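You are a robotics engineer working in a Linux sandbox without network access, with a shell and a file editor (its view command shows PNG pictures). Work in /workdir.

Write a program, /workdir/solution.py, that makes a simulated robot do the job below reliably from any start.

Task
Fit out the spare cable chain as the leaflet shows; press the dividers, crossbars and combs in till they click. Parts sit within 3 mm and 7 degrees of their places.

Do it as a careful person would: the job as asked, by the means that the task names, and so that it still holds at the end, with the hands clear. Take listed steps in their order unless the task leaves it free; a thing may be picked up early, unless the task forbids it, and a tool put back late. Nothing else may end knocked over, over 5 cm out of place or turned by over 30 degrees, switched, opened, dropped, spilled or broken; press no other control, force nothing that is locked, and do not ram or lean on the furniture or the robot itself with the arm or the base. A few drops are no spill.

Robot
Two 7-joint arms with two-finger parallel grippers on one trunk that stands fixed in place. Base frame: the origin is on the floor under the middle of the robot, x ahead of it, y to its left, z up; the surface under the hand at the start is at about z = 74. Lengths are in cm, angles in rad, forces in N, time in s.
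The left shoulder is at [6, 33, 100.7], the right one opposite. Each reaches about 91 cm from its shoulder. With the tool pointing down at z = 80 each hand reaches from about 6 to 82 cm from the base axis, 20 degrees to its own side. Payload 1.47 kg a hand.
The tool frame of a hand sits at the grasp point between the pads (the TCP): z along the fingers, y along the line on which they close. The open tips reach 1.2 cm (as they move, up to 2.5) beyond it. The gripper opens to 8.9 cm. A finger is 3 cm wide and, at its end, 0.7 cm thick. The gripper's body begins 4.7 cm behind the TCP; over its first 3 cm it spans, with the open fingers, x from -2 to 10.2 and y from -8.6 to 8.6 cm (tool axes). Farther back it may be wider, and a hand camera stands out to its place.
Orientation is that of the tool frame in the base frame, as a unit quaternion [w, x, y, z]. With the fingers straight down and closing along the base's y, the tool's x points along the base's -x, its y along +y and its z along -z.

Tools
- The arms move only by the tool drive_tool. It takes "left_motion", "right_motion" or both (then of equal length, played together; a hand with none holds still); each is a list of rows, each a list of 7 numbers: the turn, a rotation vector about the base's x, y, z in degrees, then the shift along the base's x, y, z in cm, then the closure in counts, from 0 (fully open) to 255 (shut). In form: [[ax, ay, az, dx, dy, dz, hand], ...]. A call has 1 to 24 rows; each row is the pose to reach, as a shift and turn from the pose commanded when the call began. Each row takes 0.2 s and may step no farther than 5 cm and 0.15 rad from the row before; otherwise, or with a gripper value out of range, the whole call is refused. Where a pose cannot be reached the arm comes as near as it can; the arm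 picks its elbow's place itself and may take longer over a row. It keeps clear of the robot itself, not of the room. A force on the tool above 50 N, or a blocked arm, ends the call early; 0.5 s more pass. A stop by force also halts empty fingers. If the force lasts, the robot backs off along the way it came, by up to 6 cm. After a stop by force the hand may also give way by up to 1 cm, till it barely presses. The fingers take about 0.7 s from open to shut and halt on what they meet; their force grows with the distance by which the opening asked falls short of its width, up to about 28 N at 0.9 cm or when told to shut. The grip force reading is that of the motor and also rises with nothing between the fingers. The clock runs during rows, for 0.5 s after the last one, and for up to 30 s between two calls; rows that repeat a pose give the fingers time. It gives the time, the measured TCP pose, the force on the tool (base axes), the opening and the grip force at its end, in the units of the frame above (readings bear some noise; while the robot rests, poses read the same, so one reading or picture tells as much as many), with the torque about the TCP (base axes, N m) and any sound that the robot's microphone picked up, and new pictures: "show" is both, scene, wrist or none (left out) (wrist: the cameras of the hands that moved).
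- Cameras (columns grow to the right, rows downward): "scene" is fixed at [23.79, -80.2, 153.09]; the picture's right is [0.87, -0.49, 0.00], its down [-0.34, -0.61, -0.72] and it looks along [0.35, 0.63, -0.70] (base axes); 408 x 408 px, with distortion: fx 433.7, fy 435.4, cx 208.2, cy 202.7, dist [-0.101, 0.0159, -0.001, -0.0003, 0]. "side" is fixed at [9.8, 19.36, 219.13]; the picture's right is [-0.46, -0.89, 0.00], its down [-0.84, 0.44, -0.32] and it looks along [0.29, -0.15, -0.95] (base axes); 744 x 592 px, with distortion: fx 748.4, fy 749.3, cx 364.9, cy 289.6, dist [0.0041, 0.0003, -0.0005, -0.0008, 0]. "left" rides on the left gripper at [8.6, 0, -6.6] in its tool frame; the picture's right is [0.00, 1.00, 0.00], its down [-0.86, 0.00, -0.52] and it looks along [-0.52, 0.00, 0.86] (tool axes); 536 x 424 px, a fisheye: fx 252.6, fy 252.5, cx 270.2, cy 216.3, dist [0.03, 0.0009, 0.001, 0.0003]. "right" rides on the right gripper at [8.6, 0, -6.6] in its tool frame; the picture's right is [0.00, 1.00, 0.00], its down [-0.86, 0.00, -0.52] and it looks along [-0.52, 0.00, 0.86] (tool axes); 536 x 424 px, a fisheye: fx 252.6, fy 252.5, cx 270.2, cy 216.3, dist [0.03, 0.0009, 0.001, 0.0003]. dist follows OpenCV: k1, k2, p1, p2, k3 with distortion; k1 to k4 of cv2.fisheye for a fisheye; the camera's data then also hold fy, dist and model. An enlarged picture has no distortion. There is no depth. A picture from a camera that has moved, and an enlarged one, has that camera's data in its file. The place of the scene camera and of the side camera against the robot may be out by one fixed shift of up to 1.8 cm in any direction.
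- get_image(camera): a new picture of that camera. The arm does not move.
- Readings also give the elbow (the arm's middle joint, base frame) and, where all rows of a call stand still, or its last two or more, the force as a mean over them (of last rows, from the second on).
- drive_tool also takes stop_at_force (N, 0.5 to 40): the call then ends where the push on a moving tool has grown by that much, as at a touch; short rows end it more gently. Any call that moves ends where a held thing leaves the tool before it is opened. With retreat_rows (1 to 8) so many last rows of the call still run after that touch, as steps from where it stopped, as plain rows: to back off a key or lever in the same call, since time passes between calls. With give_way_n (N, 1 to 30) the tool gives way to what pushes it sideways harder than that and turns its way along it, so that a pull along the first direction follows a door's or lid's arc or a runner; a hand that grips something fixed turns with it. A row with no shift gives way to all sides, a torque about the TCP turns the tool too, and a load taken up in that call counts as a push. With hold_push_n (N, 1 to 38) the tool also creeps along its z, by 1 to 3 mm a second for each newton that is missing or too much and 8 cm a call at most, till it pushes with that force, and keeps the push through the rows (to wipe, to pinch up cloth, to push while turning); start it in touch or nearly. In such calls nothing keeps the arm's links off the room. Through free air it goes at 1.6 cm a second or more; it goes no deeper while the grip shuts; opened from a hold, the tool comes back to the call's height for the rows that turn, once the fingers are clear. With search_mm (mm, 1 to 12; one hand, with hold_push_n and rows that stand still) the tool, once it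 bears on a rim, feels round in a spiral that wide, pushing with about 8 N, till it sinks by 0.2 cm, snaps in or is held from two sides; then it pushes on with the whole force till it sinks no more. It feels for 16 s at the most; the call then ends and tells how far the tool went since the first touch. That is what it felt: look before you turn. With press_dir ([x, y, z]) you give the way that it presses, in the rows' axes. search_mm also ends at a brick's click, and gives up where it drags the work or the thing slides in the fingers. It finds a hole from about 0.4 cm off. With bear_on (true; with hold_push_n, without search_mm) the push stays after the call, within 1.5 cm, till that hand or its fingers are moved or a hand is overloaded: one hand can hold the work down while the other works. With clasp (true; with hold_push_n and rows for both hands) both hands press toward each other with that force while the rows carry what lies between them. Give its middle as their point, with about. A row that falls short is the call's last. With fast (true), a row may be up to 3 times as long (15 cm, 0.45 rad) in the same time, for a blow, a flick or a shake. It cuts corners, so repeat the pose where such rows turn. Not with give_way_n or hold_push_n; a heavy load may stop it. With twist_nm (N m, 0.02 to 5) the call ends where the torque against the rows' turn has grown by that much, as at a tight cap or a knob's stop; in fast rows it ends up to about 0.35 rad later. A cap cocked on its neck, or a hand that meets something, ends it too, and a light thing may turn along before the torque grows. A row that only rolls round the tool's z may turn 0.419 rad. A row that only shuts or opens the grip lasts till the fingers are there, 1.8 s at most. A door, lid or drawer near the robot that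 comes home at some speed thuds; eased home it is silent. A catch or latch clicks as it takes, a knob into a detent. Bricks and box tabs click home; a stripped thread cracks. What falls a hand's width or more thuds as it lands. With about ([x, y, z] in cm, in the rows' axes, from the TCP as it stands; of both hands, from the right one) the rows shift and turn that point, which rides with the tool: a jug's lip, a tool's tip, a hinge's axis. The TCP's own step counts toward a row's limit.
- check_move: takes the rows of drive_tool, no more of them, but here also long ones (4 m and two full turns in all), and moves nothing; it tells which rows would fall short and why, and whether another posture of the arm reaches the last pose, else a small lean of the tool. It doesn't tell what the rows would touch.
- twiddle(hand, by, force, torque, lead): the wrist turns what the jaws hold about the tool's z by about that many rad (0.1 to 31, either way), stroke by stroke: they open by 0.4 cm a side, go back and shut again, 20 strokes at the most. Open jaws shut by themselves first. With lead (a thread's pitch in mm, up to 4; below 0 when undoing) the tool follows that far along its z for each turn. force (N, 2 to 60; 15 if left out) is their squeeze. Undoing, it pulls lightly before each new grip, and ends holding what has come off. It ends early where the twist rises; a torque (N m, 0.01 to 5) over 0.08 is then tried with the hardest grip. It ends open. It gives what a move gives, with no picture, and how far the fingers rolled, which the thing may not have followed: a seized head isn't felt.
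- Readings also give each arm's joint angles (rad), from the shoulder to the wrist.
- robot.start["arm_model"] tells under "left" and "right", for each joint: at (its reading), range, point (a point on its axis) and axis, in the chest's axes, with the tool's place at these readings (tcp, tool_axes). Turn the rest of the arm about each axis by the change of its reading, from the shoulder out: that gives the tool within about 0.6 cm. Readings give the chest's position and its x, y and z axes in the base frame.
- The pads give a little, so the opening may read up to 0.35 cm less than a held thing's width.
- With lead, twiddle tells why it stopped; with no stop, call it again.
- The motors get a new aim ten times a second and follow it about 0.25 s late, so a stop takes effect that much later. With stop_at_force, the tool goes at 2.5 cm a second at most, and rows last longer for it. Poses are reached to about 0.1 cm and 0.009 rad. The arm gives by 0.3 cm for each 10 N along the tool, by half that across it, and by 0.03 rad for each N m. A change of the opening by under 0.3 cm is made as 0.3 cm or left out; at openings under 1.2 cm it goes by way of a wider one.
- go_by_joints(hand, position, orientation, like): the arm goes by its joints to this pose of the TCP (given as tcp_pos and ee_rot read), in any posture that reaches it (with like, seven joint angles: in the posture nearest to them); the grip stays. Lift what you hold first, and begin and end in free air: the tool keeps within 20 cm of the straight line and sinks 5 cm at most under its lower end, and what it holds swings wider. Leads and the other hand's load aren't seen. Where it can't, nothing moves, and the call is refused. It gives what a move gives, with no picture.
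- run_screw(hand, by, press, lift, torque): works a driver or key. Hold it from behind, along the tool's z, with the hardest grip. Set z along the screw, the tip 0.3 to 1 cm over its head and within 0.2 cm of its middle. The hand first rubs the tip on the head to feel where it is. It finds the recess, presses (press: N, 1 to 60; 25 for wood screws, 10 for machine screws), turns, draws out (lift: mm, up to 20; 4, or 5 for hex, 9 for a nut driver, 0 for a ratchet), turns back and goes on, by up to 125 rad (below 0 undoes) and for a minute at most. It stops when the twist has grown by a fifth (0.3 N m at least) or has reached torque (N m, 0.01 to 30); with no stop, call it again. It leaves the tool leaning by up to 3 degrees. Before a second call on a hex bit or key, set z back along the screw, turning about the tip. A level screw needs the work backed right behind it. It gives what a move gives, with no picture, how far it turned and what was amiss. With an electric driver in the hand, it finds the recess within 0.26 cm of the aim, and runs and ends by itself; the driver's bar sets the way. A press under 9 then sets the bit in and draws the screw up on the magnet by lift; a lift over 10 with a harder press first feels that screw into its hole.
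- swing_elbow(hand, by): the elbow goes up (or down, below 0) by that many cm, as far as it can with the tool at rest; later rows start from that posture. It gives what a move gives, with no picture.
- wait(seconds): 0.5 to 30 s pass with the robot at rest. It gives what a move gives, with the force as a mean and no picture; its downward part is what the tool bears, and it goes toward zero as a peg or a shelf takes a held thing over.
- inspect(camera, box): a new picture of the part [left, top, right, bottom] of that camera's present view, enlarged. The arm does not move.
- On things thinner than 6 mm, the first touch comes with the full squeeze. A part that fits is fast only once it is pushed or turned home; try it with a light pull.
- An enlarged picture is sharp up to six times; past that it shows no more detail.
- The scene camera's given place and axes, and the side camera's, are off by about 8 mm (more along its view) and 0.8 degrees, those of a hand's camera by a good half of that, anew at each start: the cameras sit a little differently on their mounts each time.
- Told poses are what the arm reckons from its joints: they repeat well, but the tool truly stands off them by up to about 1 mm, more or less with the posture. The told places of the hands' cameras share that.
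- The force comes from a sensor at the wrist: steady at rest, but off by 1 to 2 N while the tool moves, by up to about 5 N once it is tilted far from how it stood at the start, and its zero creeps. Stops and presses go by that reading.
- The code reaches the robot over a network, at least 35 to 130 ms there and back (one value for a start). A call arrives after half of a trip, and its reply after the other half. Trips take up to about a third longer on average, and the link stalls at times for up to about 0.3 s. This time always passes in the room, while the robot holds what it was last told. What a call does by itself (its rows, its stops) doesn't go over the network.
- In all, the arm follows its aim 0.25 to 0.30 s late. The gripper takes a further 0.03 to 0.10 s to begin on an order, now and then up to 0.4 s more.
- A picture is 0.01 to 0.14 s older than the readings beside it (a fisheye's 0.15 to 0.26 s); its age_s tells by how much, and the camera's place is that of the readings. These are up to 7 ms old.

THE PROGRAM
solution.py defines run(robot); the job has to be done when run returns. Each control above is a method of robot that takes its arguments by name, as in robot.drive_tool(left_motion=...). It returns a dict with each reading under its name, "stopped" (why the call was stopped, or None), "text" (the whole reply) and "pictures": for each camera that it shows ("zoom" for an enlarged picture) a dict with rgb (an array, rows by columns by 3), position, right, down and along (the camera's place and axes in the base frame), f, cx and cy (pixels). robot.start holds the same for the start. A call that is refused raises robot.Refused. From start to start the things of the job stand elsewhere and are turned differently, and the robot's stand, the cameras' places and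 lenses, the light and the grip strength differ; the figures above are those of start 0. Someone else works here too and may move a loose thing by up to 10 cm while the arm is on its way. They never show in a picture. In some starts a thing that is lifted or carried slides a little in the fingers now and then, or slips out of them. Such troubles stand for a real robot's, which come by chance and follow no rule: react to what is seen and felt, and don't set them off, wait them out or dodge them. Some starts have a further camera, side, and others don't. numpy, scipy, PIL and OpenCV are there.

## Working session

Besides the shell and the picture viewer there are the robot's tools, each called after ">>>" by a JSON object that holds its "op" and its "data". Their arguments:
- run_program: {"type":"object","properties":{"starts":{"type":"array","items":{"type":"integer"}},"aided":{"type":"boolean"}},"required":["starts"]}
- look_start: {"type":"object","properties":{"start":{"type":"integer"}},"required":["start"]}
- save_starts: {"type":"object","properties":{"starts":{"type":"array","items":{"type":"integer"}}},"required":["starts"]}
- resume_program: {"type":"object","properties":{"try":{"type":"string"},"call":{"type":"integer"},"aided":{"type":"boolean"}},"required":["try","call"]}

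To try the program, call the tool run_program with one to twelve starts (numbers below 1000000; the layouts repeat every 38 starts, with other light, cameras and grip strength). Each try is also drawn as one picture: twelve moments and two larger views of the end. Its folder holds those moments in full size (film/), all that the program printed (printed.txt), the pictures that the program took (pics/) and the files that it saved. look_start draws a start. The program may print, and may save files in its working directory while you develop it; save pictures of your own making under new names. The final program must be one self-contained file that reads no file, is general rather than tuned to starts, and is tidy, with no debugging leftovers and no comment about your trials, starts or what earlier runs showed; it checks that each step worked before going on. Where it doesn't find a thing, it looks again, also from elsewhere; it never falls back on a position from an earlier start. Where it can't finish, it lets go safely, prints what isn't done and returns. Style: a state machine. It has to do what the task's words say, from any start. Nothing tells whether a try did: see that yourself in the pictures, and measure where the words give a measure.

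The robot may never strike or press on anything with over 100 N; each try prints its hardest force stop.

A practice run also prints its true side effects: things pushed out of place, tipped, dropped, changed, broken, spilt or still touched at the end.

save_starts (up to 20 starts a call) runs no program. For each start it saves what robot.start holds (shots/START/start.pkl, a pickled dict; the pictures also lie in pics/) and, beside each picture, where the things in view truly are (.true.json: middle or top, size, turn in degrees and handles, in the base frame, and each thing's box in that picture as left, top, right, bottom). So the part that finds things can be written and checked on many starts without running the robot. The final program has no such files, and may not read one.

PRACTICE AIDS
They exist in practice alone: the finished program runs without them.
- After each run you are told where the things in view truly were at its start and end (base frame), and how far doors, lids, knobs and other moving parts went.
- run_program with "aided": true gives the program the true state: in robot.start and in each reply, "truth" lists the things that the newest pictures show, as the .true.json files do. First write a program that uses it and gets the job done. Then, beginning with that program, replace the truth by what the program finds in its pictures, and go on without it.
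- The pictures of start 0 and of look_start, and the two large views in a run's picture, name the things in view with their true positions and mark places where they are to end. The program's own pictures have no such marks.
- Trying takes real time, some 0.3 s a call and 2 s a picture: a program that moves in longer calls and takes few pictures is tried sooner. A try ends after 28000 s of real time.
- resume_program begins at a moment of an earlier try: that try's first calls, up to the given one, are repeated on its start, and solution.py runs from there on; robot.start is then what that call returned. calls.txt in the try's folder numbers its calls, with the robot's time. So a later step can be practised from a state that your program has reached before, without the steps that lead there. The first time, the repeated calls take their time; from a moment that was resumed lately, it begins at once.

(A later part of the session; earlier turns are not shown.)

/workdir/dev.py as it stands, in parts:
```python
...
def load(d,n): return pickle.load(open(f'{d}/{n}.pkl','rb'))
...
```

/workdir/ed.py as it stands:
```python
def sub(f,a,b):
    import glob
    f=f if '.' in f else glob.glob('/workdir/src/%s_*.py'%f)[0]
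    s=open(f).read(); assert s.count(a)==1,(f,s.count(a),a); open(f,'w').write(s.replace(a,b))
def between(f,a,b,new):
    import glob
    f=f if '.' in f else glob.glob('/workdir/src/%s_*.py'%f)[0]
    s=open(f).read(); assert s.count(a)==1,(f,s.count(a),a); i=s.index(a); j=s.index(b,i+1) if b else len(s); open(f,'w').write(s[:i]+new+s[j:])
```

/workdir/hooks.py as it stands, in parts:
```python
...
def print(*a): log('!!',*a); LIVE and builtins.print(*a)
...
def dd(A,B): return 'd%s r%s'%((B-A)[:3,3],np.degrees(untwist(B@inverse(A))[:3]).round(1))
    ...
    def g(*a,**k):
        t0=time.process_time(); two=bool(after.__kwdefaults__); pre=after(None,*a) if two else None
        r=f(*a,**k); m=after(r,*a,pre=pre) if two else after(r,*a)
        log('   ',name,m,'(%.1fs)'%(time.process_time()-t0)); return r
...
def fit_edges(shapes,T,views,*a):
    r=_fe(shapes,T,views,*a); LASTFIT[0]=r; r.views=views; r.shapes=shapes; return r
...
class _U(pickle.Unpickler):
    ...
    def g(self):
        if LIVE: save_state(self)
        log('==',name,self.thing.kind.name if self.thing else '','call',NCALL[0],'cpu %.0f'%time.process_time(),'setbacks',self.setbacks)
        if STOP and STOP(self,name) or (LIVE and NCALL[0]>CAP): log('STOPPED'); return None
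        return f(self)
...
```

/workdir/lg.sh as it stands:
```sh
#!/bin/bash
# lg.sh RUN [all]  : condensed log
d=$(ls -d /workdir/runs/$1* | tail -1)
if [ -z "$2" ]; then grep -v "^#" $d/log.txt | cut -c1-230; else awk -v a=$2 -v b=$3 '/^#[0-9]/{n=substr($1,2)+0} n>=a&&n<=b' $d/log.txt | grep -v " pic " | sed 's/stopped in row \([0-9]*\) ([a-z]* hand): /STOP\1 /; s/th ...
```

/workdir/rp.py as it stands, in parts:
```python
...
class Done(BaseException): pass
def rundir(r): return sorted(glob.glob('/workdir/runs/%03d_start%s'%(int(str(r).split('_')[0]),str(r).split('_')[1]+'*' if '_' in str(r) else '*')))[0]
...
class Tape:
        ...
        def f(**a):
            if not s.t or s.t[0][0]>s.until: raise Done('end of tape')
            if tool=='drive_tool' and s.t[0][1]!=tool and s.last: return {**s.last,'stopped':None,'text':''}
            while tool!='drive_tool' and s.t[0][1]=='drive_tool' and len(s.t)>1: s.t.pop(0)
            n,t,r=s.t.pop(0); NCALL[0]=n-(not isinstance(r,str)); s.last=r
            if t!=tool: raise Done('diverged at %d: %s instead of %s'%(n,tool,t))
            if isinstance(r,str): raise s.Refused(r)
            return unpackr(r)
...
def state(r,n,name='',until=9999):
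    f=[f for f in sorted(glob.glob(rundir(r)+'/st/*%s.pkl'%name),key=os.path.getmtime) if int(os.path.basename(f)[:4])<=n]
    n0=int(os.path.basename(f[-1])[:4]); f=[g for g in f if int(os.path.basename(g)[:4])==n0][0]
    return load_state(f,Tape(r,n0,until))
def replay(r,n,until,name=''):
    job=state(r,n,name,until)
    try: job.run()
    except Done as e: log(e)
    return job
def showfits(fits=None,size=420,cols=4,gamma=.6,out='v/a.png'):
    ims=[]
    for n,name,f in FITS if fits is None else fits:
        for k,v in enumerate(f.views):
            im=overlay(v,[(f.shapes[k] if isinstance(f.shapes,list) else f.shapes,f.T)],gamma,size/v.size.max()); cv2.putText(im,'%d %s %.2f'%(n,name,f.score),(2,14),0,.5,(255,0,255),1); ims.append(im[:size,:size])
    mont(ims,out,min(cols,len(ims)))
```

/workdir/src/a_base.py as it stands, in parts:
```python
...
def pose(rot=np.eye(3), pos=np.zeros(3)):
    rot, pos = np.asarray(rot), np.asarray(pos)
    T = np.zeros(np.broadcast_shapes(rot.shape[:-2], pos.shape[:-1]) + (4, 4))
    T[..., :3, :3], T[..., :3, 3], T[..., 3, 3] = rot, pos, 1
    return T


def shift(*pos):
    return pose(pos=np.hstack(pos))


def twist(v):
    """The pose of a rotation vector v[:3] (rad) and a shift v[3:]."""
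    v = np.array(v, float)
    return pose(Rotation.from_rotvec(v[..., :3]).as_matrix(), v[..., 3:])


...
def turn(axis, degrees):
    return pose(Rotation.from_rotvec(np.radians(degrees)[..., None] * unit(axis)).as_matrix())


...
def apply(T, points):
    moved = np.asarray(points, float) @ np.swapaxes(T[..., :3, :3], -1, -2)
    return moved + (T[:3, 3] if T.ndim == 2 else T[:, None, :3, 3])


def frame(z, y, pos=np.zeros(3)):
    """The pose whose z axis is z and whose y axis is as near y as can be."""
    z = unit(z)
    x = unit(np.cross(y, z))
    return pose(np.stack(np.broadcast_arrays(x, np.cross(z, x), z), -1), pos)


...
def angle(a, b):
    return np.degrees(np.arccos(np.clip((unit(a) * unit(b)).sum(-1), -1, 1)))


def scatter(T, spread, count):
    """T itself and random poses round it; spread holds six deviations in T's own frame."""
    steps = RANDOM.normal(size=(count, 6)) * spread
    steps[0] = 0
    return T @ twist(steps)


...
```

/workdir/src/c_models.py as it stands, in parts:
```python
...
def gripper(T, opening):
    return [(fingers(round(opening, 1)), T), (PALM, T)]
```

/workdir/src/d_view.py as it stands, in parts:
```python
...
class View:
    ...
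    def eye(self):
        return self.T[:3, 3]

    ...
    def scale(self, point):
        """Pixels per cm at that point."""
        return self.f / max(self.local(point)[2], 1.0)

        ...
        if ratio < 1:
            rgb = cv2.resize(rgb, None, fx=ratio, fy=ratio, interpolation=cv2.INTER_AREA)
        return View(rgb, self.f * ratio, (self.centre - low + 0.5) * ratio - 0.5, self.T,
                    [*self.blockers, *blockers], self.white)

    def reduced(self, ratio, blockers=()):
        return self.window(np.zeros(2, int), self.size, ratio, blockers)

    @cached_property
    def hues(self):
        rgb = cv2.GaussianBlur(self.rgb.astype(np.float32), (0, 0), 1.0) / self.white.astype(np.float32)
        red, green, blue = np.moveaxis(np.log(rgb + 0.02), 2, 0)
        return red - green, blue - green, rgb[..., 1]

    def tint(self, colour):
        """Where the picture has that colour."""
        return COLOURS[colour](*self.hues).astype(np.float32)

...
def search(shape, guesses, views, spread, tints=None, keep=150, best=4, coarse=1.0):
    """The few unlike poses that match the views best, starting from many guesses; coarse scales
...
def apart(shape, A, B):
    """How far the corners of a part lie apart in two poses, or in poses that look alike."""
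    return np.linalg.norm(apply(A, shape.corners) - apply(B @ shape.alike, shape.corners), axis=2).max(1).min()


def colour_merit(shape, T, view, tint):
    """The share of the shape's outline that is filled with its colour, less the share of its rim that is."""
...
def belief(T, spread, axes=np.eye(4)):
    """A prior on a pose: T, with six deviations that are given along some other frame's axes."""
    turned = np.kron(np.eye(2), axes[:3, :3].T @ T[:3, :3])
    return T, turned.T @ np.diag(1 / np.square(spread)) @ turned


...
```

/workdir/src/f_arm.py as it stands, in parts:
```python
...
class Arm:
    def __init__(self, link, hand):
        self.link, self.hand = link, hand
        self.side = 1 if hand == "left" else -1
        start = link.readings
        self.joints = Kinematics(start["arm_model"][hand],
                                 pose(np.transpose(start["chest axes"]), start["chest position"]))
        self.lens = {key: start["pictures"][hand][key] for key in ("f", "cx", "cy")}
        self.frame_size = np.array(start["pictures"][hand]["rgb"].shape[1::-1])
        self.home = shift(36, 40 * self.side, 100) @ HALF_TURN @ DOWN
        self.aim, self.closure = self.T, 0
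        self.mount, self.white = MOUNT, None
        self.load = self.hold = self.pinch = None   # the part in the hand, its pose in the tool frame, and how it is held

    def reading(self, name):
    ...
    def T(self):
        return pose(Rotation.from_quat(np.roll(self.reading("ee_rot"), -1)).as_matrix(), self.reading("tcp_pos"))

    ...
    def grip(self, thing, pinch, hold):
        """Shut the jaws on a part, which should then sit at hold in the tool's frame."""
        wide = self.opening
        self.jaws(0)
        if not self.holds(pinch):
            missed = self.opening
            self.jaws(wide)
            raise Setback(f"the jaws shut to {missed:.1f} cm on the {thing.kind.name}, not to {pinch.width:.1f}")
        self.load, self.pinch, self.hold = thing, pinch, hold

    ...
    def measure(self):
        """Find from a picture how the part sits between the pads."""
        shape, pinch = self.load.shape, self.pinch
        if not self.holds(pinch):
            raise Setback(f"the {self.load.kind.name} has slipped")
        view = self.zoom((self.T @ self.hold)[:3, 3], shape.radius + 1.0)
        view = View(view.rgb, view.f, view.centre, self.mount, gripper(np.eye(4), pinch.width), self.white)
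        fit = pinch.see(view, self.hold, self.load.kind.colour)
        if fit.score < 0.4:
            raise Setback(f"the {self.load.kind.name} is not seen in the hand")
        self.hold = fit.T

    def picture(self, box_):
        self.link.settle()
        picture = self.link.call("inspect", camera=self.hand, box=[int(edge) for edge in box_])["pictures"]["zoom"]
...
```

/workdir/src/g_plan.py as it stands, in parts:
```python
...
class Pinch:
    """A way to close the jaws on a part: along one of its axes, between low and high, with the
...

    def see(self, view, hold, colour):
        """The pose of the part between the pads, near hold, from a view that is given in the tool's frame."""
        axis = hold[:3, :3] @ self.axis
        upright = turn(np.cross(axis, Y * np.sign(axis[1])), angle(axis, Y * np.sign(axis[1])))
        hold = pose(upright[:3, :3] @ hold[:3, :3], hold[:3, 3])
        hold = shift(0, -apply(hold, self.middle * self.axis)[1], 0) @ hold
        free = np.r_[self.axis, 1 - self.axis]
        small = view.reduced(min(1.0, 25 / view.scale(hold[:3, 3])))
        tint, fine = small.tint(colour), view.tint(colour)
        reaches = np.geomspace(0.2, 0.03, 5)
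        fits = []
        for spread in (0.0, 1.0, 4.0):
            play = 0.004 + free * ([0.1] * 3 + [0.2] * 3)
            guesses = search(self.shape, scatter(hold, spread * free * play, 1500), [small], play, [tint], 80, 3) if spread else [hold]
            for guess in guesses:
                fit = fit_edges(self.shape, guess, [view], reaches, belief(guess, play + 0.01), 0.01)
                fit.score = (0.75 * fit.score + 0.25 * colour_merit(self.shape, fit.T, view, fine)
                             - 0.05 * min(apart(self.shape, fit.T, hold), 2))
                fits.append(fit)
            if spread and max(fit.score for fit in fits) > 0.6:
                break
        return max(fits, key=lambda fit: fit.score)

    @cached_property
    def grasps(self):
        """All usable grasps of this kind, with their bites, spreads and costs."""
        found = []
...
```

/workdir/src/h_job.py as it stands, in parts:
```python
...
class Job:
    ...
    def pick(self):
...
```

View /workdir/v/a.png

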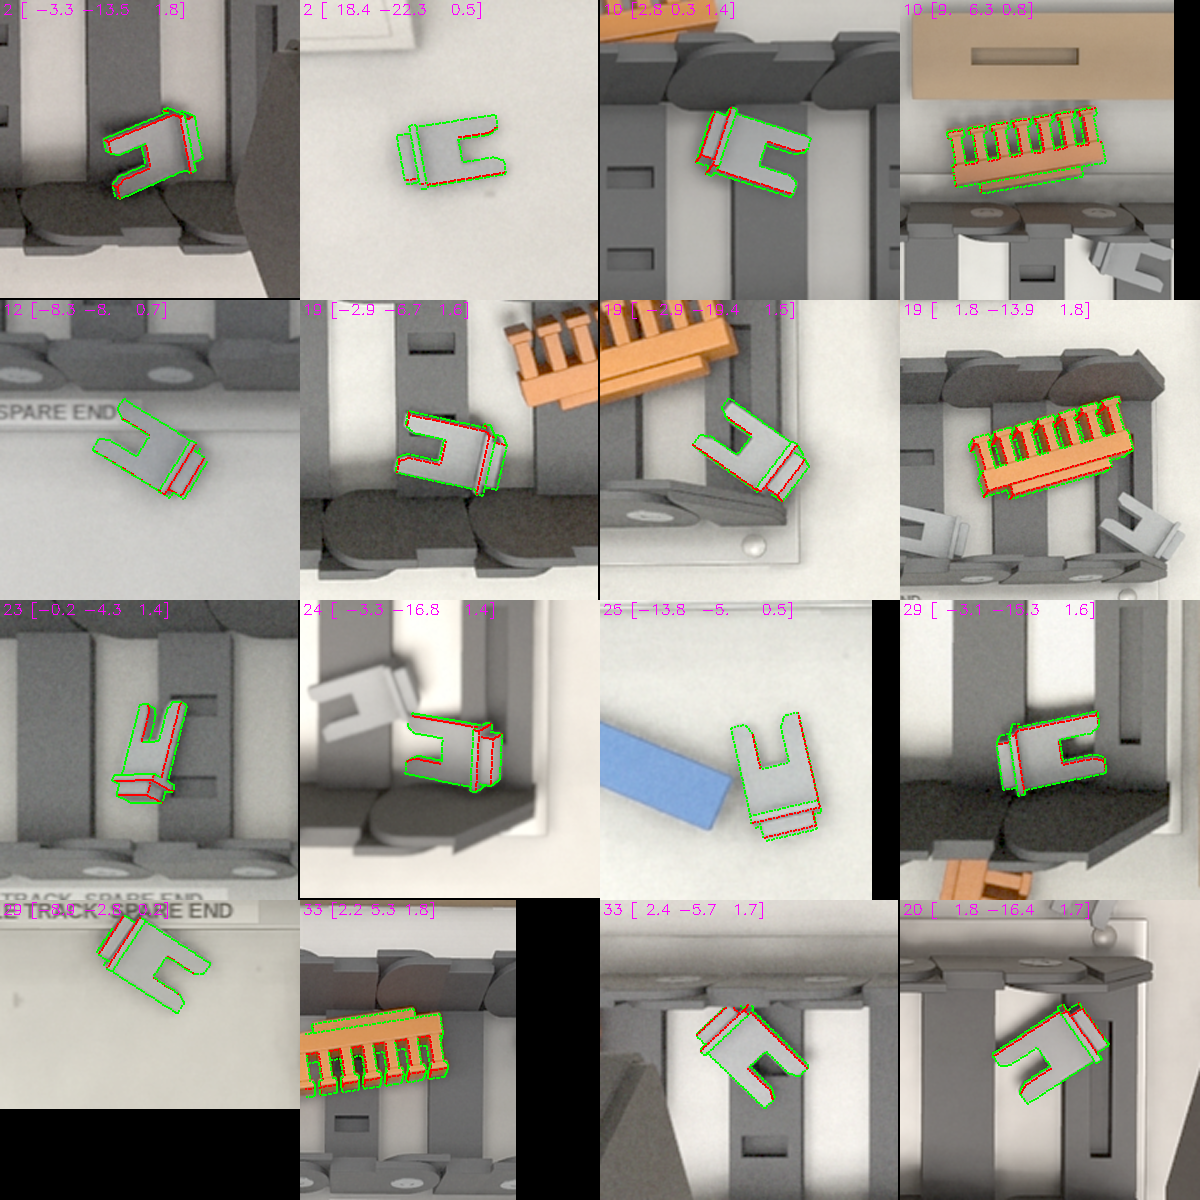

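```bash
cd /workdir && ./lg.sh 019 0 400 | cut -c1-170 | head -120
```

```text
== choose  call 73 cpu 0 setbacks 0
== locate shelf call 73 cpu 0 setbacks 0
#74 67 go_by r 0  [62.03, -29.66, 92.69] F [0.1, -0.2, 0.2] w 8.89 0.1 
#75 68 drive r 1  [62.03, -29.67, 92.68] F [0.0, -0.5, 0.1] w 8.89 0.0 
#78 70 drive r 3  [61.96, -38.67, 92.74] F [0.2, 0.0, 0.4] w 8.89 0.0 
    refit_chain False 0.00 n0 moved [ 0. -0.  0.] now [56.33  0.03 73.93] r[ 0.   0.  -0.1] (0.1s)
    relocate True 0.88 d[-0.05  0.   -0.01] r[ 0.  -0.   0.1] at [ 68.63 -34.63  76.08] tilt 0 truth-d [0.07 0.03 0.02] tilt 0 (0.3s)
== pick shelf call 80 cpu 1 setbacks 0
#81 73 go_by r 0  [68.66, -34.64, 88.89] F [0.0, -0.2, -0.2] w 8.89 0.2 
#82 75 drive r 2  [68.64, -34.65, 88.85] F [0.0, -0.1, 0.1] w 3.74 0.0 
#83 75 drive r 1  [68.61, -34.64, 87.14] F [-0.1, -0.2, 0.3] w 3.74 0.0 
    verify 0.96 n186 d[-0.02 -0.01  0.05] r[0.1 0.2 0.1] truth-d [ 0.08  0.04 -0.03] tilt 0 (0.0s)
#86 78 drive r 2  [68.63, -34.65, 81.21] F [0.0, 0.1, 0.8] w 3.74 0.0 
#87 80 drive r 11 {sf: 5} [68.6, -34.65, 78.14] F [0.0, -0.2, 0.2] w 3.74 0.2 
#88 82 drive r 2  [68.6, -34.65, 78.15] F [-0.1, -0.2, 0.3] w 2.42 27.6 
#89 84 drive r 9 {sf: 12} [68.61, -34.69, 82.19] F [0.0, -0.2, 0.0] w 2.42 28.4 
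#90 85 drive r 2  [68.58, -34.66, 88.95] F [-0.1, -0.3, 0.4] w 2.42 28.1 
    see 0.78 n174 d[ 0.08  0.01 -0.07] r[-0.7  0.2  0.1] hold [0.1  0.01 1.95] truth-d [  0.07   0.1  -10.84] tilt 0 (0.0s)
#93 89 go_by r 0  [49.98, -5.04, 89.98] F [-0.1, -0.3, 0.0] w 2.42 28.1 
swing 0 [ 0.54 -0.37  0.05  0.52 -0.01 -0.16  1.29] 2.5
    see 0.80 n176 d[ 0.02 -0.   -0.01] r[0.1 0.7 0.1] hold [0.12 0.01 1.94] truth-d [ 19.23 -22.88 -11.95] tilt 0 (0.0s)
HELD
#96 93 go_by r 0  [40.06, -21.94, 88.46] F [0.0, -0.1, 0.0] w 2.42 28.1 
#97 94 drive r 4  [39.98, -21.99, 77.55] F [-0.4, 0.0, 0.3] w 2.42 28.0 
#98 97 drive r 11 {sf: 4} [40.0, -21.97, 76.59] F [-0.4, -0.2, 0.9] w 2.42 27.7 STOP10 force
#99 98 drive r 2  [40.0, -21.97, 76.58] F [-0.1, -0.1, 0.4] w 3.74 0.1 
#100 99 drive r 1  [39.9, -22.0, 77.06] F [0.0, -0.4, -0.1] w 3.74 0.0 
#101 101 drive r 11 {sf: 4} [39.98, -21.98, 76.47] F [0.1, -0.2, 0.6] w 3.74 0.0 STOP9 force
table touch 74.04021204700443 [ 0.1 -0.2  0.6]
#102 102 drive r 2  [40.02, -22.02, 76.56] F [0.1, 0.6, 2.5] w 2.42 28.1 
gripped 74.05274331322966 [0.1 0.6 2.5]
#103 105 drive r 9 {sf: 12} [39.96, -22.04, 80.46] F [0.0, -0.1, -0.1] w 2.42 27.5 
#104 106 drive r 3  [39.95, -22.03, 89.02] F [-0.4, -0.1, 0.0] w 2.42 28.5 
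#105 109 drive r 7  [49.96, -5.09, 89.91] F [-0.2, -0.4, 0.4] w 2.42 27.9 
#106 110 drive r 1  [50.02, -5.02, 90.0] F [-0.1, -0.1, 0.2] w 2.42 27.4 
swing 0 [ 0.11  0.53  0.16 -0.63 -0.1   0.12  1.11] 3.5999999999999943
    see 0.79 n184 d[ 0.   -0.    0.04] r[-0.5 -0.2 -0.1] hold [ 0.   -0.    2.37] truth-d [ 19.28 -22.97 -11.53] tilt 0 (0.0s)
#109 115 drive r 13  [42.04, -29.91, 89.99] F [0.0, 0.1, 0.1] w 2.42 27.7 
swing 1 [-0.23 -0.52 -0.27  0.59  0.06 -0.08 -2.1 ] 4.099999999999994
    see 0.83 n184 d[0. 0. 0.] r[ 0.  -0.   0.1] hold [ 0.   -0.    2.37] truth-d [ 26.66  -4.7  -11.51] tilt 0 (0.1s)
#112 119 drive r 13  [50.07, -5.06, 89.99] F [0.1, -0.3, 0.0] w 2.42 27.7 
swing 2 [ 0.22  0.52  0.28 -0.6  -0.06  0.08  2.09] 3.3999999999999915
    see 0.82 n184 d[ 0. -0. -0.] r[-0.2 -0.  -0. ] hold [ 0.   -0.    2.37] truth-d [ 19.26 -22.93 -11.54] tilt 0 (0.0s)
#115 124 drive r 12  [41.94, -30.08, 89.98] F [-0.1, -1.1, -0.1] w 2.42 27.8 
swing 3 [-0.23 -0.53 -0.27  0.6   0.06 -0.08 -2.09] 3.0999999999999943
    see 0.80 n184 d[0. 0. 0.] r[0.1 0.  0.1] hold [ 0.   -0.    2.37] truth-d [ 26.69  -4.57 -11.57] tilt 0 (0.1s)
#118 128 drive r 12  [49.99, -4.96, 89.96] F [0.1, -0.4, 0.0] w 2.42 27.9 
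swing 4 [ 0.22  0.53  0.28 -0.59 -0.07  0.08  2.1 ] 3.200000000000003
    see 0.79 n184 d[ 0.   -0.   -0.01] r[-0. -0. -0.] hold [ 0.01 -0.    2.36] truth-d [ 19.31 -22.99 -11.54] tilt 0 (0.0s)
#121 132 drive r 12  [41.97, -29.97, 90.01] F [0.0, -0.3, 0.2] w 2.42 27.5 
swing 5 [-0.23 -0.53 -0.27  0.59  0.07 -0.08 -2.1 ] 3.1999999999999886
    see 0.82 n184 d[ 0.  0. -0.] r[0.1 0.  0. ] hold [0.01 0.   2.36] truth-d [ 26.68  -4.62 -11.58] tilt 0 (0.0s)
HELD
#124 135 go_by r 0  [40.01, -21.97, 88.44] F [-0.2, -0.1, 0.0] w 2.42 28.4 
#125 137 drive r 4  [40.05, -21.96, 77.62] F [0.0, -0.5, 0.1] w 2.42 28.0 
#126 139 drive r 11 {sf: 4} [40.1, -21.99, 76.58] F [-0.1, -0.1, 0.4] w 2.42 28.5 STOP10 force
#127 140 drive r 2  [40.1, -21.99, 76.58] F [-0.1, -0.2, 0.2] w 3.67 0.0 
== locate shelf call 127 cpu 2 setbacks 0
#128 142 drive r 4  [39.9, -21.97, 88.94] F [0.0, -0.1, 0.1] w 3.67 0.0 
#129 144 go_by r 0  [62.53, -23.15, 92.73] F [-0.2, -0.1, -0.1] w 3.67 0.0 
#130 145 drive r 1  [62.52, -23.13, 92.73] F [-0.4, 0.1, -0.1] w 3.67 0.1 
#133 148 drive r 3  [62.53, -32.09, 92.79] F [-0.2, -0.1, 0.2] w 3.67 0.0 
    refit_chain True 0.80 n75 moved [ 0.24  0.04 -0.06] now [56.51  0.04 73.89] r[0.1 0.  0. ] (0.1s)
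    relocate True 0.88 d[-0.01  0.02 -0.03] r[-0.  -0.   0.1] at [ 69.27 -28.06  76.07] tilt 0 truth-d [0.03 0.06 0.03] tilt 0 (0.3s)
== pick shelf call 135 cpu 2 setbacks 0
#136 152 go_by r 0  [69.3, -28.1, 88.98] F [-0.2, 0.0, 0.3] w 3.67 0.1 
#137 153 drive r 2  [69.3, -28.09, 88.96] F [-0.1, 0.2, 0.0] w 3.67 0.1 
#138 154 drive r 1  [69.25, -28.11, 87.27] F [0.1, 0.0, 0.2] w 3.67 0.1 
#139 155 drive r 1  [69.27, -28.05, 87.09] F [0.0, -0.2, 0.0] w 3.67 0.0 
    verify 0.95 n177 d[-0.03 -0.02  0.05] r[ 0.1  0.1 -0. ] truth-d [ 0.06  0.09 -0.03] tilt 0 (0.0s)
#142 157 drive r 2  [69.32, -28.1, 81.13] F [0.4, 0.1, 0.2] w 3.67 0.0 
#143 160 drive r 11 {sf: 5} [69.28, -28.13, 78.12] F [-0.1, -0.3, 0.3] w 3.67 0.0 
#144 161 drive r 2  [69.29, -28.13, 78.15] F [0.2, -0.1, 0.8] w 2.42 27.6 
#145 163 drive r 9 {sf: 12} [69.27, -28.09, 82.16] F [0.2, -0.2, -0.2] w 2.42 27.7 
#146 164 drive r 2  [69.19, -28.09, 88.82] F [-0.3, -0.2, 0.1] w 2.42 27.7 
    see 0.76 n181 d[ 0.    0.05 -0.01] r[-1.3 -0.  -0.4] hold [-0.03  0.01  1.99] truth-d [  0.07   0.08 -10.71] tilt 0 (0.0s)
#149 168 go_by r 0  [49.96, -5.07, 90.05] F [0.1, -0.3, -0.1] w 2.42 27.8 
swing 0 [ 0.47 -0.4   0.02  0.57 -0.   -0.17  1.19] 2.4000000000000057
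    see 0.77 n182 d[ 0.02 -0.01 -0.02] r[0.4 0.5 0.1] hold [-0.01 -0.    1.96] truth-d [ 19.3  -22.93 -11.98] tilt 0 (0.0s)
#152 172 go_by r 0  [41.97, -30.07, 90.02] F [0.1, -0.3, -0.1] w 2.42 27.8 
swing 1 [-0.42 -0.51 -0.06  0.59  0.   -0.07 -2.05] 3.3000000000000114
    see 0.78 n184 d[-0.  0.  0.] r[ 0.1 -0.1  0.1] hold [-0.01  0.    1.97] truth-d [ 26.72  -4.54 -11.95] tilt 0 (0.0s)
#155 176 go_by r 0  [50.01, -5.01, 89.97] F [0.3, -0.2, 0.0] w 2.42 28.2 
swing 2 [ 0.39  0.52  0.1  -0.59 -0.02  0.07  2.06] 3.3000000000000114
    see 0.77 n183 d[-0.01 -0.    0.  ] r[-0.1 -0.  -0.1] hold [-0.02 -0.    1.97] truth-d [ 19.29 -22.97 -11.93] tilt 0 (0.1s)
#158 181 go_by r 0  [41.98, -30.06, 90.0] F [0.1, 0.0, 0.1] w 2.42 27.6 
swing 3 [-0.37 -0.52 -0.12  0.59  0.01 -0.07 -2.05] 3.5
    see 0.76 n182 d[-0.01  0.    0.02] r[ 0.  -0.1  0.1] hold [-0.03 -0.    1.99] truth-d [ 26.72  -4.53 -11.92] tilt 0 (0.0s)
#161 185 go_by r 0  [49.97, -5.01, 89.99] F [-0.4, -0.4, -0.3] w 2.42 28.2 
swing 4 [ 0.36  0.51  0.13 -0.58 -0.01  0.07  2.05] 3.3000000000000114
    see 0.77 n182 d[ 0.01 -0.   -0.02] r[ 0.   0.1 -0. ] hold [-0.02 -0.    1.97] truth-d [ 19.33 -23.   -11.92] tilt 0 (0.0s)
HELD
#164 188 go_by r 0  [39.94, -10.05, 88.44] F [0.4, -0.2, 0.5] w 2.42 28.1 
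#165 190 drive r 4  [39.97, -10.01, 77.65] F [0.2, -0.3, 0.2] w 2.42 28.0 
#166 192 drive r 11 {sf: 4} [39.99, -10.05, 76.57] F [0.0, -0.3, 0.6] w 2.42 27.8 STOP10 force
#167 193 drive r 2  [39.99, -10.05, 76.57] F [0.1, -0.2, 0.4] w 3.74 0.0 
#168 194 drive r 1  [39.96, -10.08, 77.06] F [0.1, 0.1, 0.3] w 3.74 0.0 
#169 196 drive r 11 {sf: 4} [40.05, -10.01, 76.49] F [0.0, -0.1, 0.6] w 3.74 0.1 STOP9 force
table touch 74.06021204700443 [ 0.  -0.1  0.6]
#170 198 drive r 2  [40.07, -9.97, 76.59] F [0.2, 0.6, 2.8] w 2.42 27.8 
gripped 74.08274331322966 [0.2 0.6 2.8]
#171 200 drive r 9 {sf: 12} [39.97, -10.0, 80.47] F [0.2, -0.3, 0.2] w 2.42 28.1 
#172 202 drive r 3  [39.94, -10.08, 88.9] F [0.4, -0.2, 0.3] w 2.42 28.0 
#173 204 drive r 8  [50.06, -4.95, 89.91] F [-0.1, -0.2, 0.3] w 2.42 28.2 
swing 0 [ 0.01  0.34 -0.03 -0.44 -0.05  0.11  0.79] 2.200000000000017
    see 0.76 n176 d[-0.    0.01 -0.1 ] r[0.5 0.4 0. ] hold [-0.    0.01  2.23] truth-d [ 19.25 -23.05 -11.65] tilt 0 (0.0s)
#176 209 drive r 18  [42.05, -29.99, 89.91] F [-0.2, 0.1, -0.1] w 2.42 28.2 
swing 1 [-0.23 -0.52 -0.26  0.59 -0.02 -0.07 -2.04] 4.300000000000011
    see 0.77 n173 d[-0. -0.  0.] r[-0.2 -0.  -0.1] hold [-0.    0.    2.23] truth-d [ 26.61  -4.65 -11.59] tilt 0 (0.0s)
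#179 215 drive r 18  [49.99, -4.97, 90.04] F [-0.2, -0.5, 0.3] w 2.42 27.5 
swing 2 [ 0.2   0.52  0.29 -0.59  0.01  0.08  2.04] 4.400000000000006
    see 0.77 n168 d[-0.  0. -0.] r[0.1 0.  0.1] hold [-0.01  0.01  2.23] truth-d [ 19.32 -22.99 -11.72] tilt 0 (0.0s)
#182 220 drive r 18  [41.95, -30.02, 90.04] F [-0.3, 0.2, 0.3] w 2.42 28.3 
swing 3 [-0.23 -0.52 -0.27  0.59 -0.   -0.08 -2.05] 4.399999999999977
    see 0.74 n173 d[-0. -0.  0.] r[-0.1 -0.  -0.1] hold [-0.01  0.    2.23] truth-d [ 26.73  -4.6  -11.73] tilt 0 (0.0s)
#185 226 drive r 18  [49.96, -5.0, 90.0] F [-0.1, -0.1, 0.1] w 2.42 27.5 
swing 4 [ 0.2   0.52  0.29 -0.59 -0.    0.08  2.05] 4.299999999999983
    see 0.77 n169 d[-0.  0. -0.] r[0.  0.  0.1] hold [-0.01  0.    2.23] truth-d [ 19.35 -22.98 -11.68] tilt 0 (0.0s)
#188 230 drive r 18  [44.52, -22.02, 90.06] F [0.0, -0.4, 0.1] w 0.0 22.3 STOP13 the held thing left the tool
LOST at swing 5 the right arm was stopped: STOP13 the held thing left the tool
```

```bash
cd /workdir && cat > t.py <<'E'
exec(open('rp.py').read())
for n in (110,166,227):
    replay('017',n,n+2,'measure')
replay('017',230,236,'align')
showfits([f for f in FITS if f[1]=='see'],450,4)
E
python t.py | grep -v "^#"
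```

```text
== measure divider call 110 cpu 1 setbacks 0
    see 0.65 n120 d[ 0.01  0.   -0.06] r[ 0.5  0.7 -0.1] hold [0.01 0.   2.31] truth-d [-0.05  0.05 -0.  ] tilt 49 (0.2s)
== carry divider call 112 cpu 1 setbacks 0
end of tape
== measure divider call 166 cpu 2 setbacks 0
    see 0.73 n160 d[-0.08  0.01  0.05] r[ 0.5 -0.3  0. ] hold [-0.08  0.01  2.42] truth-d [0.06 0.   0.13] tilt 70 (0.1s)
== carry divider call 168 cpu 2 setbacks 0
end of tape
== measure divider call 227 cpu 4 setbacks 0
    see 0.74 n164 d[0.09 0.01 0.16] r[  0.7 -10.8  -0.2] hold [0.09 0.01 2.88] truth-d [ 0.17  0.01 -0.09] tilt 70 (0.1s)
== carry divider call 229 cpu 4 setbacks 0
end of tape
== align divider call 230 cpu 5 setbacks 0
    refit_chain True 0.92 n347 moved [ 0.06 -0.01  0.05] now [56.44  0.08 73.93] r[-0.  0. -0.] (0.2s)
    see 0.71 n164 d[ 0.05 -0.    0.02] r[-0.1  1.9  0.1] hold [0.14 0.01 2.9 ] truth-d [0.04 0.15 0.1 ] tilt 11 (0.1s)
end of tape
```

View /workdir/v/a.png

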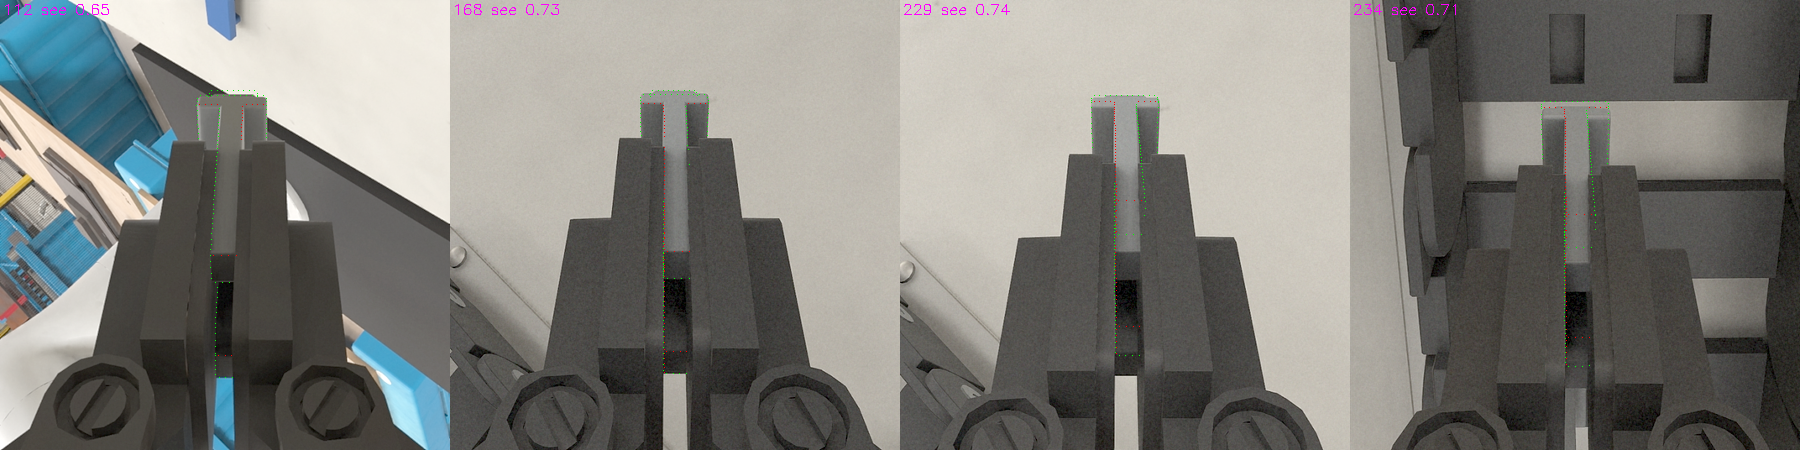

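```bash
cd /workdir && cat > e1.py <<'E'
from ed import *
between('g','    def see(self, view, hold, colour):','    @cached_property\n    def grasps','''    def see(self, view, hold, colour):
        """The pose of the part between the pads, from a view that is given in the tool's frame. It is
        taken to sit near hold unless another pose fits clearly better."""
        axis = hold[:3, :3] @ self.axis
        upright = turn(np.cross(axis, Y * np.sign(axis[1])), angle(axis, Y * np.sign(axis[1])))
        hold = pose(upright[:3, :3] @ hold[:3, :3], hold[:3, 3])
        hold = shift(0, -apply(hold, self.middle * self.axis)[1], 0) @ hold
        free = np.r_[self.axis, 1 - self.axis] * ([0.1] * 3 + [0.2] * 3)
        small = view.reduced(min(1.0, 35 / view.scale(hold[:3, 3])))
        tint, fine = small.tint(colour), view.tint(colour)
        fits = []
        for spread in (0.0, 1.0, 4.0):
            guesses = [hold]
            if spread:
                guesses = search(self.shape, scatter(hold, spread * free, 2500), [small], free + 0.004, [tint], 120, 6, 0.6)
            for guess in guesses:
                fit = fit_edges(self.shape, guess, [view], np.geomspace(0.15, 0.03, 5),
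                                belief(guess, 0.004 + free * (0.4 if spread else 0.12)), 0.008)
                fit.score = (0.8 * fit.score + 0.2 * colour_merit(self.shape, fit.T, view, fine)
                             - 0.05 * bool(spread) - 0.05 * min(apart(self.shape, fit.T, hold), 2))
                fits.append(fit)
            if max(fit.score for fit in fits) > 0.8 - 0.2 * spread:
                break
        return max(fits, key=lambda fit: fit.score)

''')
sub('f','''gripper(np.eye(4), pinch.width), self.white)
        fit = pinch.see(view, self.hold, self.load.kind.colour)''','''gripper(np.eye(4), pinch.width - 0.1), self.white)
        fit = pinch.see(view, self.expected, self.load.kind.colour)''')
sub('f','''        self.hold = fit.T
''','''        self.hold = fit.T
        if apart(shape, fit.T, self.expected) > 0.3:
            self.expected = fit.T
''')
sub('f','self.load, self.pinch, self.hold = thing, pinch, hold','self.load, self.pinch, self.hold, self.expected = thing, pinch, hold, hold')
sub('f','''        self.load = self.hold = self.pinch = None   # the part in the hand, its pose in the tool frame, and how it is held
''','''        self.load = self.pinch = None       # the part in the hand, and how it is held
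        self.hold = self.expected = None    # its pose in the tool's frame: as last seen, and as it was gripped
''')
E
python e1.py
cat > t.py <<'E'
exec(open('rp.py').read())
import re
CASES=[]
_s=Pinch.see
def grab(self,view,hold,c): CASES.append((self,view,hold,c)); raise Done('')
Pinch.see=grab
log=lambda *a:None
for f in sorted(glob.glob(rundir('017')+'/st/*measure.pkl'))[:16]:
    n=int(os.path.basename(f)[:4]); job=state('017',n,'measure',n+3); job.arm.expected=job.arm.hold
    try: job.measure()
    except (Done,Setback): pass
Pinch.see=_s; rng=np.random.default_rng(1); F=[]
for p,v,h,c in CASES:
    t0=time.time(); f=p.see(v,h,c); F.append((0,'',f)); out=[]
    for k in range(5):
        free=np.r_[p.axis*.15,(1-p.axis)*.3]; h2=f.T@twist(rng.normal(size=6)*free); g=p.see(v,h2,c); out.append('%.2f>%.2f(%.2f)'%(apart(p.shape,h2,f.T),apart(p.shape,g.T,f.T),g.score))
    builtins.print(c,p.width,'%.2f n%d'%(f.score,f.count),dd(h,f.T),*out,'%.1fs'%(time.time()-t0))
showfits(F,300,6)
E
python t.py
```

```text
grey 2.6 0.78 n216 d[ 0.    0.01 -0.  ] r[-0. -0.  0.] 0.42>0.17(0.70) 0.27>0.27(0.74) 0.28>0.14(0.72) 0.72>0.15(0.68) 0.95>0.14(0.69) 0.6s
grey 0.4 0.59 n72 d[ 0.01 -0.   -0.  ] r[ 0.   0.1 -0. ] 1.04>0.12(0.58) 0.75>0.09(0.55) 0.45>0.61(0.56) 0.61>0.75(0.58) 0.48>0.72(0.55) 1.3s
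grey 2.6 0.84 n220 d[ 0.   -0.02  0.03] r[-0.1 -0.   0. ] 0.16>0.07(0.78) 0.46>0.09(0.76) 0.61>0.12(0.74) 0.64>0.11(0.75) 0.47>0.16(0.71) 0.4s
grey 0.4 0.75 n83 d[-0. -0. -0.] r[-0.   0.2 -0. ] 0.74>0.99(0.65) 0.29>0.28(0.72) 0.68>0.91(0.64) 0.29>0.40(0.68) 0.25>0.40(0.71) 0.8s
grey 2.6 0.79 n212 d[-0.16 -0.02 -0.08] r[-0.1  0.6  0.1] 1.32>0.10(0.71) 0.58>0.03(0.78) 0.38>0.01(0.79) 0.02>0.03(0.86) 0.45>0.02(0.78) 0.4s
grey 0.4 0.78 n91 d[ 0. -0.  0.] r[ 0.   0.3 -0.1] 0.76>0.16(0.74) 0.12>0.11(0.79) 0.30>0.73(0.69) 0.10>0.09(0.74) 0.82>0.50(0.62) 0.7s
blue 2.2 0.87 n153 d[-0.    0.02 -0.02] r[ 0.   0.  -0.1] 0.82>0.06(0.81) 1.05>0.07(0.80) 0.93>0.06(0.80) 0.71>0.06(0.82) 0.75>0.06(0.81) 0.8s
grey 2.6 0.77 n182 d[0.02 0.09 0.1 ] r[ 0.1 -0.6  0. ] 0.43>0.02(0.76) 0.35>0.01(0.76) 0.52>0.01(0.75) 0.82>0.02(0.74) 0.50>0.06(0.75) 0.5s
grey 2.6 0.86 n221 d[-0.   -0.05 -0.01] r[ 0.3  0.  -0.1] 0.60>0.10(0.78) 0.62>0.06(0.78) 0.34>0.11(0.77) 0.75>0.07(0.76) 0.40>0.07(0.80) 0.4s
grey 0.4 0.67 n72 d[ 0. -0.  0.] r[ 0.  -0.2 -0. ] 1.08>0.40(0.55) 0.25>0.20(0.57) 0.42>0.70(0.51) 0.46>0.41(0.50) 0.32>0.86(0.50) 1.0s
yellow 2.4 0.91 n126 d[-0.   -0.01 -0.02] r[-0.2  0.   0.1] 0.32>0.23(0.80) 1.00>0.21(0.79) 0.52>0.20(0.78) 0.85>0.21(0.77) 0.40>0.11(0.85) 0.5s
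yellow 2.4 0.85 n123 d[-0.   -0.01 -0.  ] r[0.1 0.  0. ] 0.52>0.10(0.77) 0.51>0.08(0.78) 0.75>0.05(0.80) 0.44>0.12(0.78) 0.53>0.13(0.75) 0.4s
yellow 2.4 0.91 n117 d[-0.   -0.03 -0.01] r[-0.1  0.1 -0.1] 0.62>0.11(0.84) 1.03>0.21(0.79) 0.54>0.06(0.85) 0.56>0.14(0.83) 0.60>0.11(0.83) 0.4s
yellow 2.4 0.94 n122 d[ 0.    0.04 -0.  ] r[-0.1 -0.  -0. ] 0.78>0.08(0.87) 0.48>0.03(0.88) 0.43>0.03(0.87) 0.66>0.03(0.87) 0.60>0.03(0.88) 0.4s
yellow 2.4 0.91 n117 d[-0.   -0.02 -0.01] r[-0.1 -0.   0.3] 0.19>0.08(0.83) 0.74>0.07(0.81) 0.72>0.02(0.82) 0.93>0.03(0.80) 1.02>0.07(0.79) 0.5s
yellow 2.4 0.94 n117 d[ 0.   -0.01  0.01] r[ 0.1 -0.  -0.1] 0.48>0.12(0.87) 0.54>0.10(0.88) 0.70>0.13(0.86) 0.53>0.12(0.87) 0.35>0.12(0.88) 0.4s
```

```bash
cd /workdir && ./lg.sh 017 | grep -B6 "does not lie" | head -40 | cut -c1-200; ./lg.sh 017 | grep "^!!" | sort | uniq -c
```

```text
    refit_chain True 0.96 n141 moved [ 0.09 -0.   -0.05] now [56.3  -0.06 74.02] r[-0.  -0.   0.1] (0.1s)
    relocate True 0.92 d[-0.08  0.09 -0.02] r[ 0.  -0.  -0.3] at [42.02  8.94 74.2 ] tilt 0 truth-d [ 0.08 -0.04 -0.  ] tilt 0 (0.3s)
== decide shelf call 3509 cpu 249 setbacks 4.5
    pick right set pinch0 cost 2.3 gap 1.3 tilt 0 bite 0.24 (0.2s)
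== pick shelf call 3509 cpu 249 setbacks 4.5
    verify 0.42 n177 d[ 0.01 -0.05  0.02] r[ 0.1 -0.1 -0.2] truth-d [ 0.07  0.01 -0.02] tilt 0 (0.0s)
!! pick: the shelf does not lie as it did
--
    refit_chain True 0.90 n140 moved [-0.04  0.01  0.03] now [56.24 -0.06 74.04] r[-0.  -0.   0.1] (0.1s)
    relocate True 0.91 d[0.02 0.03 0.01] r[   0.   -0. -180.] at [42.04  8.97 74.22] tilt 0 truth-d [ 0.06 -0.07 -0.02] tilt 0 (0.3s)
== decide shelf call 3525 cpu 249 setbacks 5.5
    pick right lay pinch0 cost 11.0 gap 1.3 tilt 0 bite 0.14 (0.3s)
== pick shelf call 3525 cpu 250 setbacks 5.5
    verify 0.44 n177 d[ 0.   -0.05  0.02] r[ 0.   0.1 -0.2] truth-d [ 0.05 -0.02 -0.04] tilt 0 (0.0s)
!! pick: the shelf does not lie as it did
--
    refit_chain True 0.96 n141 moved [-0.12  0.02 -0.  ] now [56.32  0.07 73.93] r[-0.   0.   0.1] (0.1s)
    relocate True 0.93 d[-0.01  0.01 -0.09] r[-0.  0. -0.] at [42.03  8.98 74.12] tilt 0 truth-d [ 0.07 -0.08  0.08] tilt 0 (0.3s)
== decide shelf call 3577 cpu 252 setbacks 0
    pick right set pinch0 cost 2.3 gap 1.3 tilt 0 bite 0.24 (0.1s)
== pick shelf call 3577 cpu 252 setbacks 0
    verify 0.41 n186 d[-0.01 -0.08  0.03] r[-0.1  0.  -0.2] truth-d [ 0.08 -0.    0.04] tilt 0 (0.0s)
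!! pick: the shelf does not lie as it did
--
    refit_chain True 0.91 n140 moved [-0.09  0.01  0.05] now [56.22  0.07 73.97] r[0.  0.  0.1] (0.1s)
    relocate True 0.92 d[-0.02 -0.02  0.03] r[ 0.  -0.  -0.1] at [42.01  8.96 74.16] tilt 0 truth-d [ 0.09 -0.06  0.04] tilt 0 (0.3s)
== decide shelf call 3592 cpu 252 setbacks 1
    pick right set pinch0 cost 2.3 gap 1.3 tilt 0 bite 0.24 (0.1s)
== pick shelf call 3592 cpu 252 setbacks 1
    verify 0.41 n177 d[ 0.01 -0.07  0.03] r[-0.   0.1 -0.2] truth-d [0.08 0.02 0.01] tilt 0 (0.0s)
!! pick: the shelf does not lie as it did
--
    refit_chain True 0.97 n138 moved [ 0.1   0.01 -0.06] now [56.32  0.07 73.92] r[0. 0. 0.] (0.1s)
    relocate True 0.94 d[ 0.03 -0.01 -0.04] r[-0.  0. -0.] at [42.04  8.95 74.11] tilt 0 truth-d [ 0.06 -0.05  0.09] tilt 0 (0.3s)
== decide shelf call 3607 cpu 253 setbacks 2
    pick right set pinch0 cost 2.3 gap 1.3 tilt 0 bite 0.24 (0.1s)
== pick shelf call 3607 cpu 253 setbacks 2
    verify 0.35 n177 d[-0.02 -0.09  0.05] r[-0.3  0.2  0.1] truth-d [0.08 0.03 0.04] tilt 0 (0.0s)
!! pick: the shelf does not lie as it did
--
      1 !! Not done: 1 x shelf
      1 !! Not done: 2 x comb
      1 !! Not done: 5 x crossbar
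      1 !! carry: the left arm was stopped: stopped (left hand): the held thing left the tool; the commanded pose is now the measured one
      2 !! carry: the right arm was stopped: stopped (right hand): the held thing left the tool; the commanded pose is now the measured one
      1 !! drag: the finger tip missed the shelf
      3 !! drag: the shelf does not lie as it did
      1 !! insert: the shelf does not go in
      1 !! locate: the divider is not where it was
      1 !! pick: the jaws shut to 0.0 cm on the shelf, not to 2.4
      5 !! pick: the shelf does not lie as it did
```

```bash
cd /workdir && cat > t.py <<'E'
exec(open('rp.py').read())
for n in (3509,3607):
    job=state('017',n,'pick',n+6)
    try: job.pick()
    except (Done,Setback) as e: print(e)
showfits([f for f in FITS if f[1]=='verify'],450,4)
E
python t.py | grep -v "^#"
```

```text
== pick shelf call 3509 cpu 1 setbacks 4.5
!! end of tape
== pick shelf call 3607 cpu 1 setbacks 2
    verify 0.35 n177 d[-0.02 -0.09  0.05] r[-0.3  0.2  0.1] truth-d [0.08 0.03 0.04] tilt 0 (0.0s)
!! the shelf does not lie as it did
```

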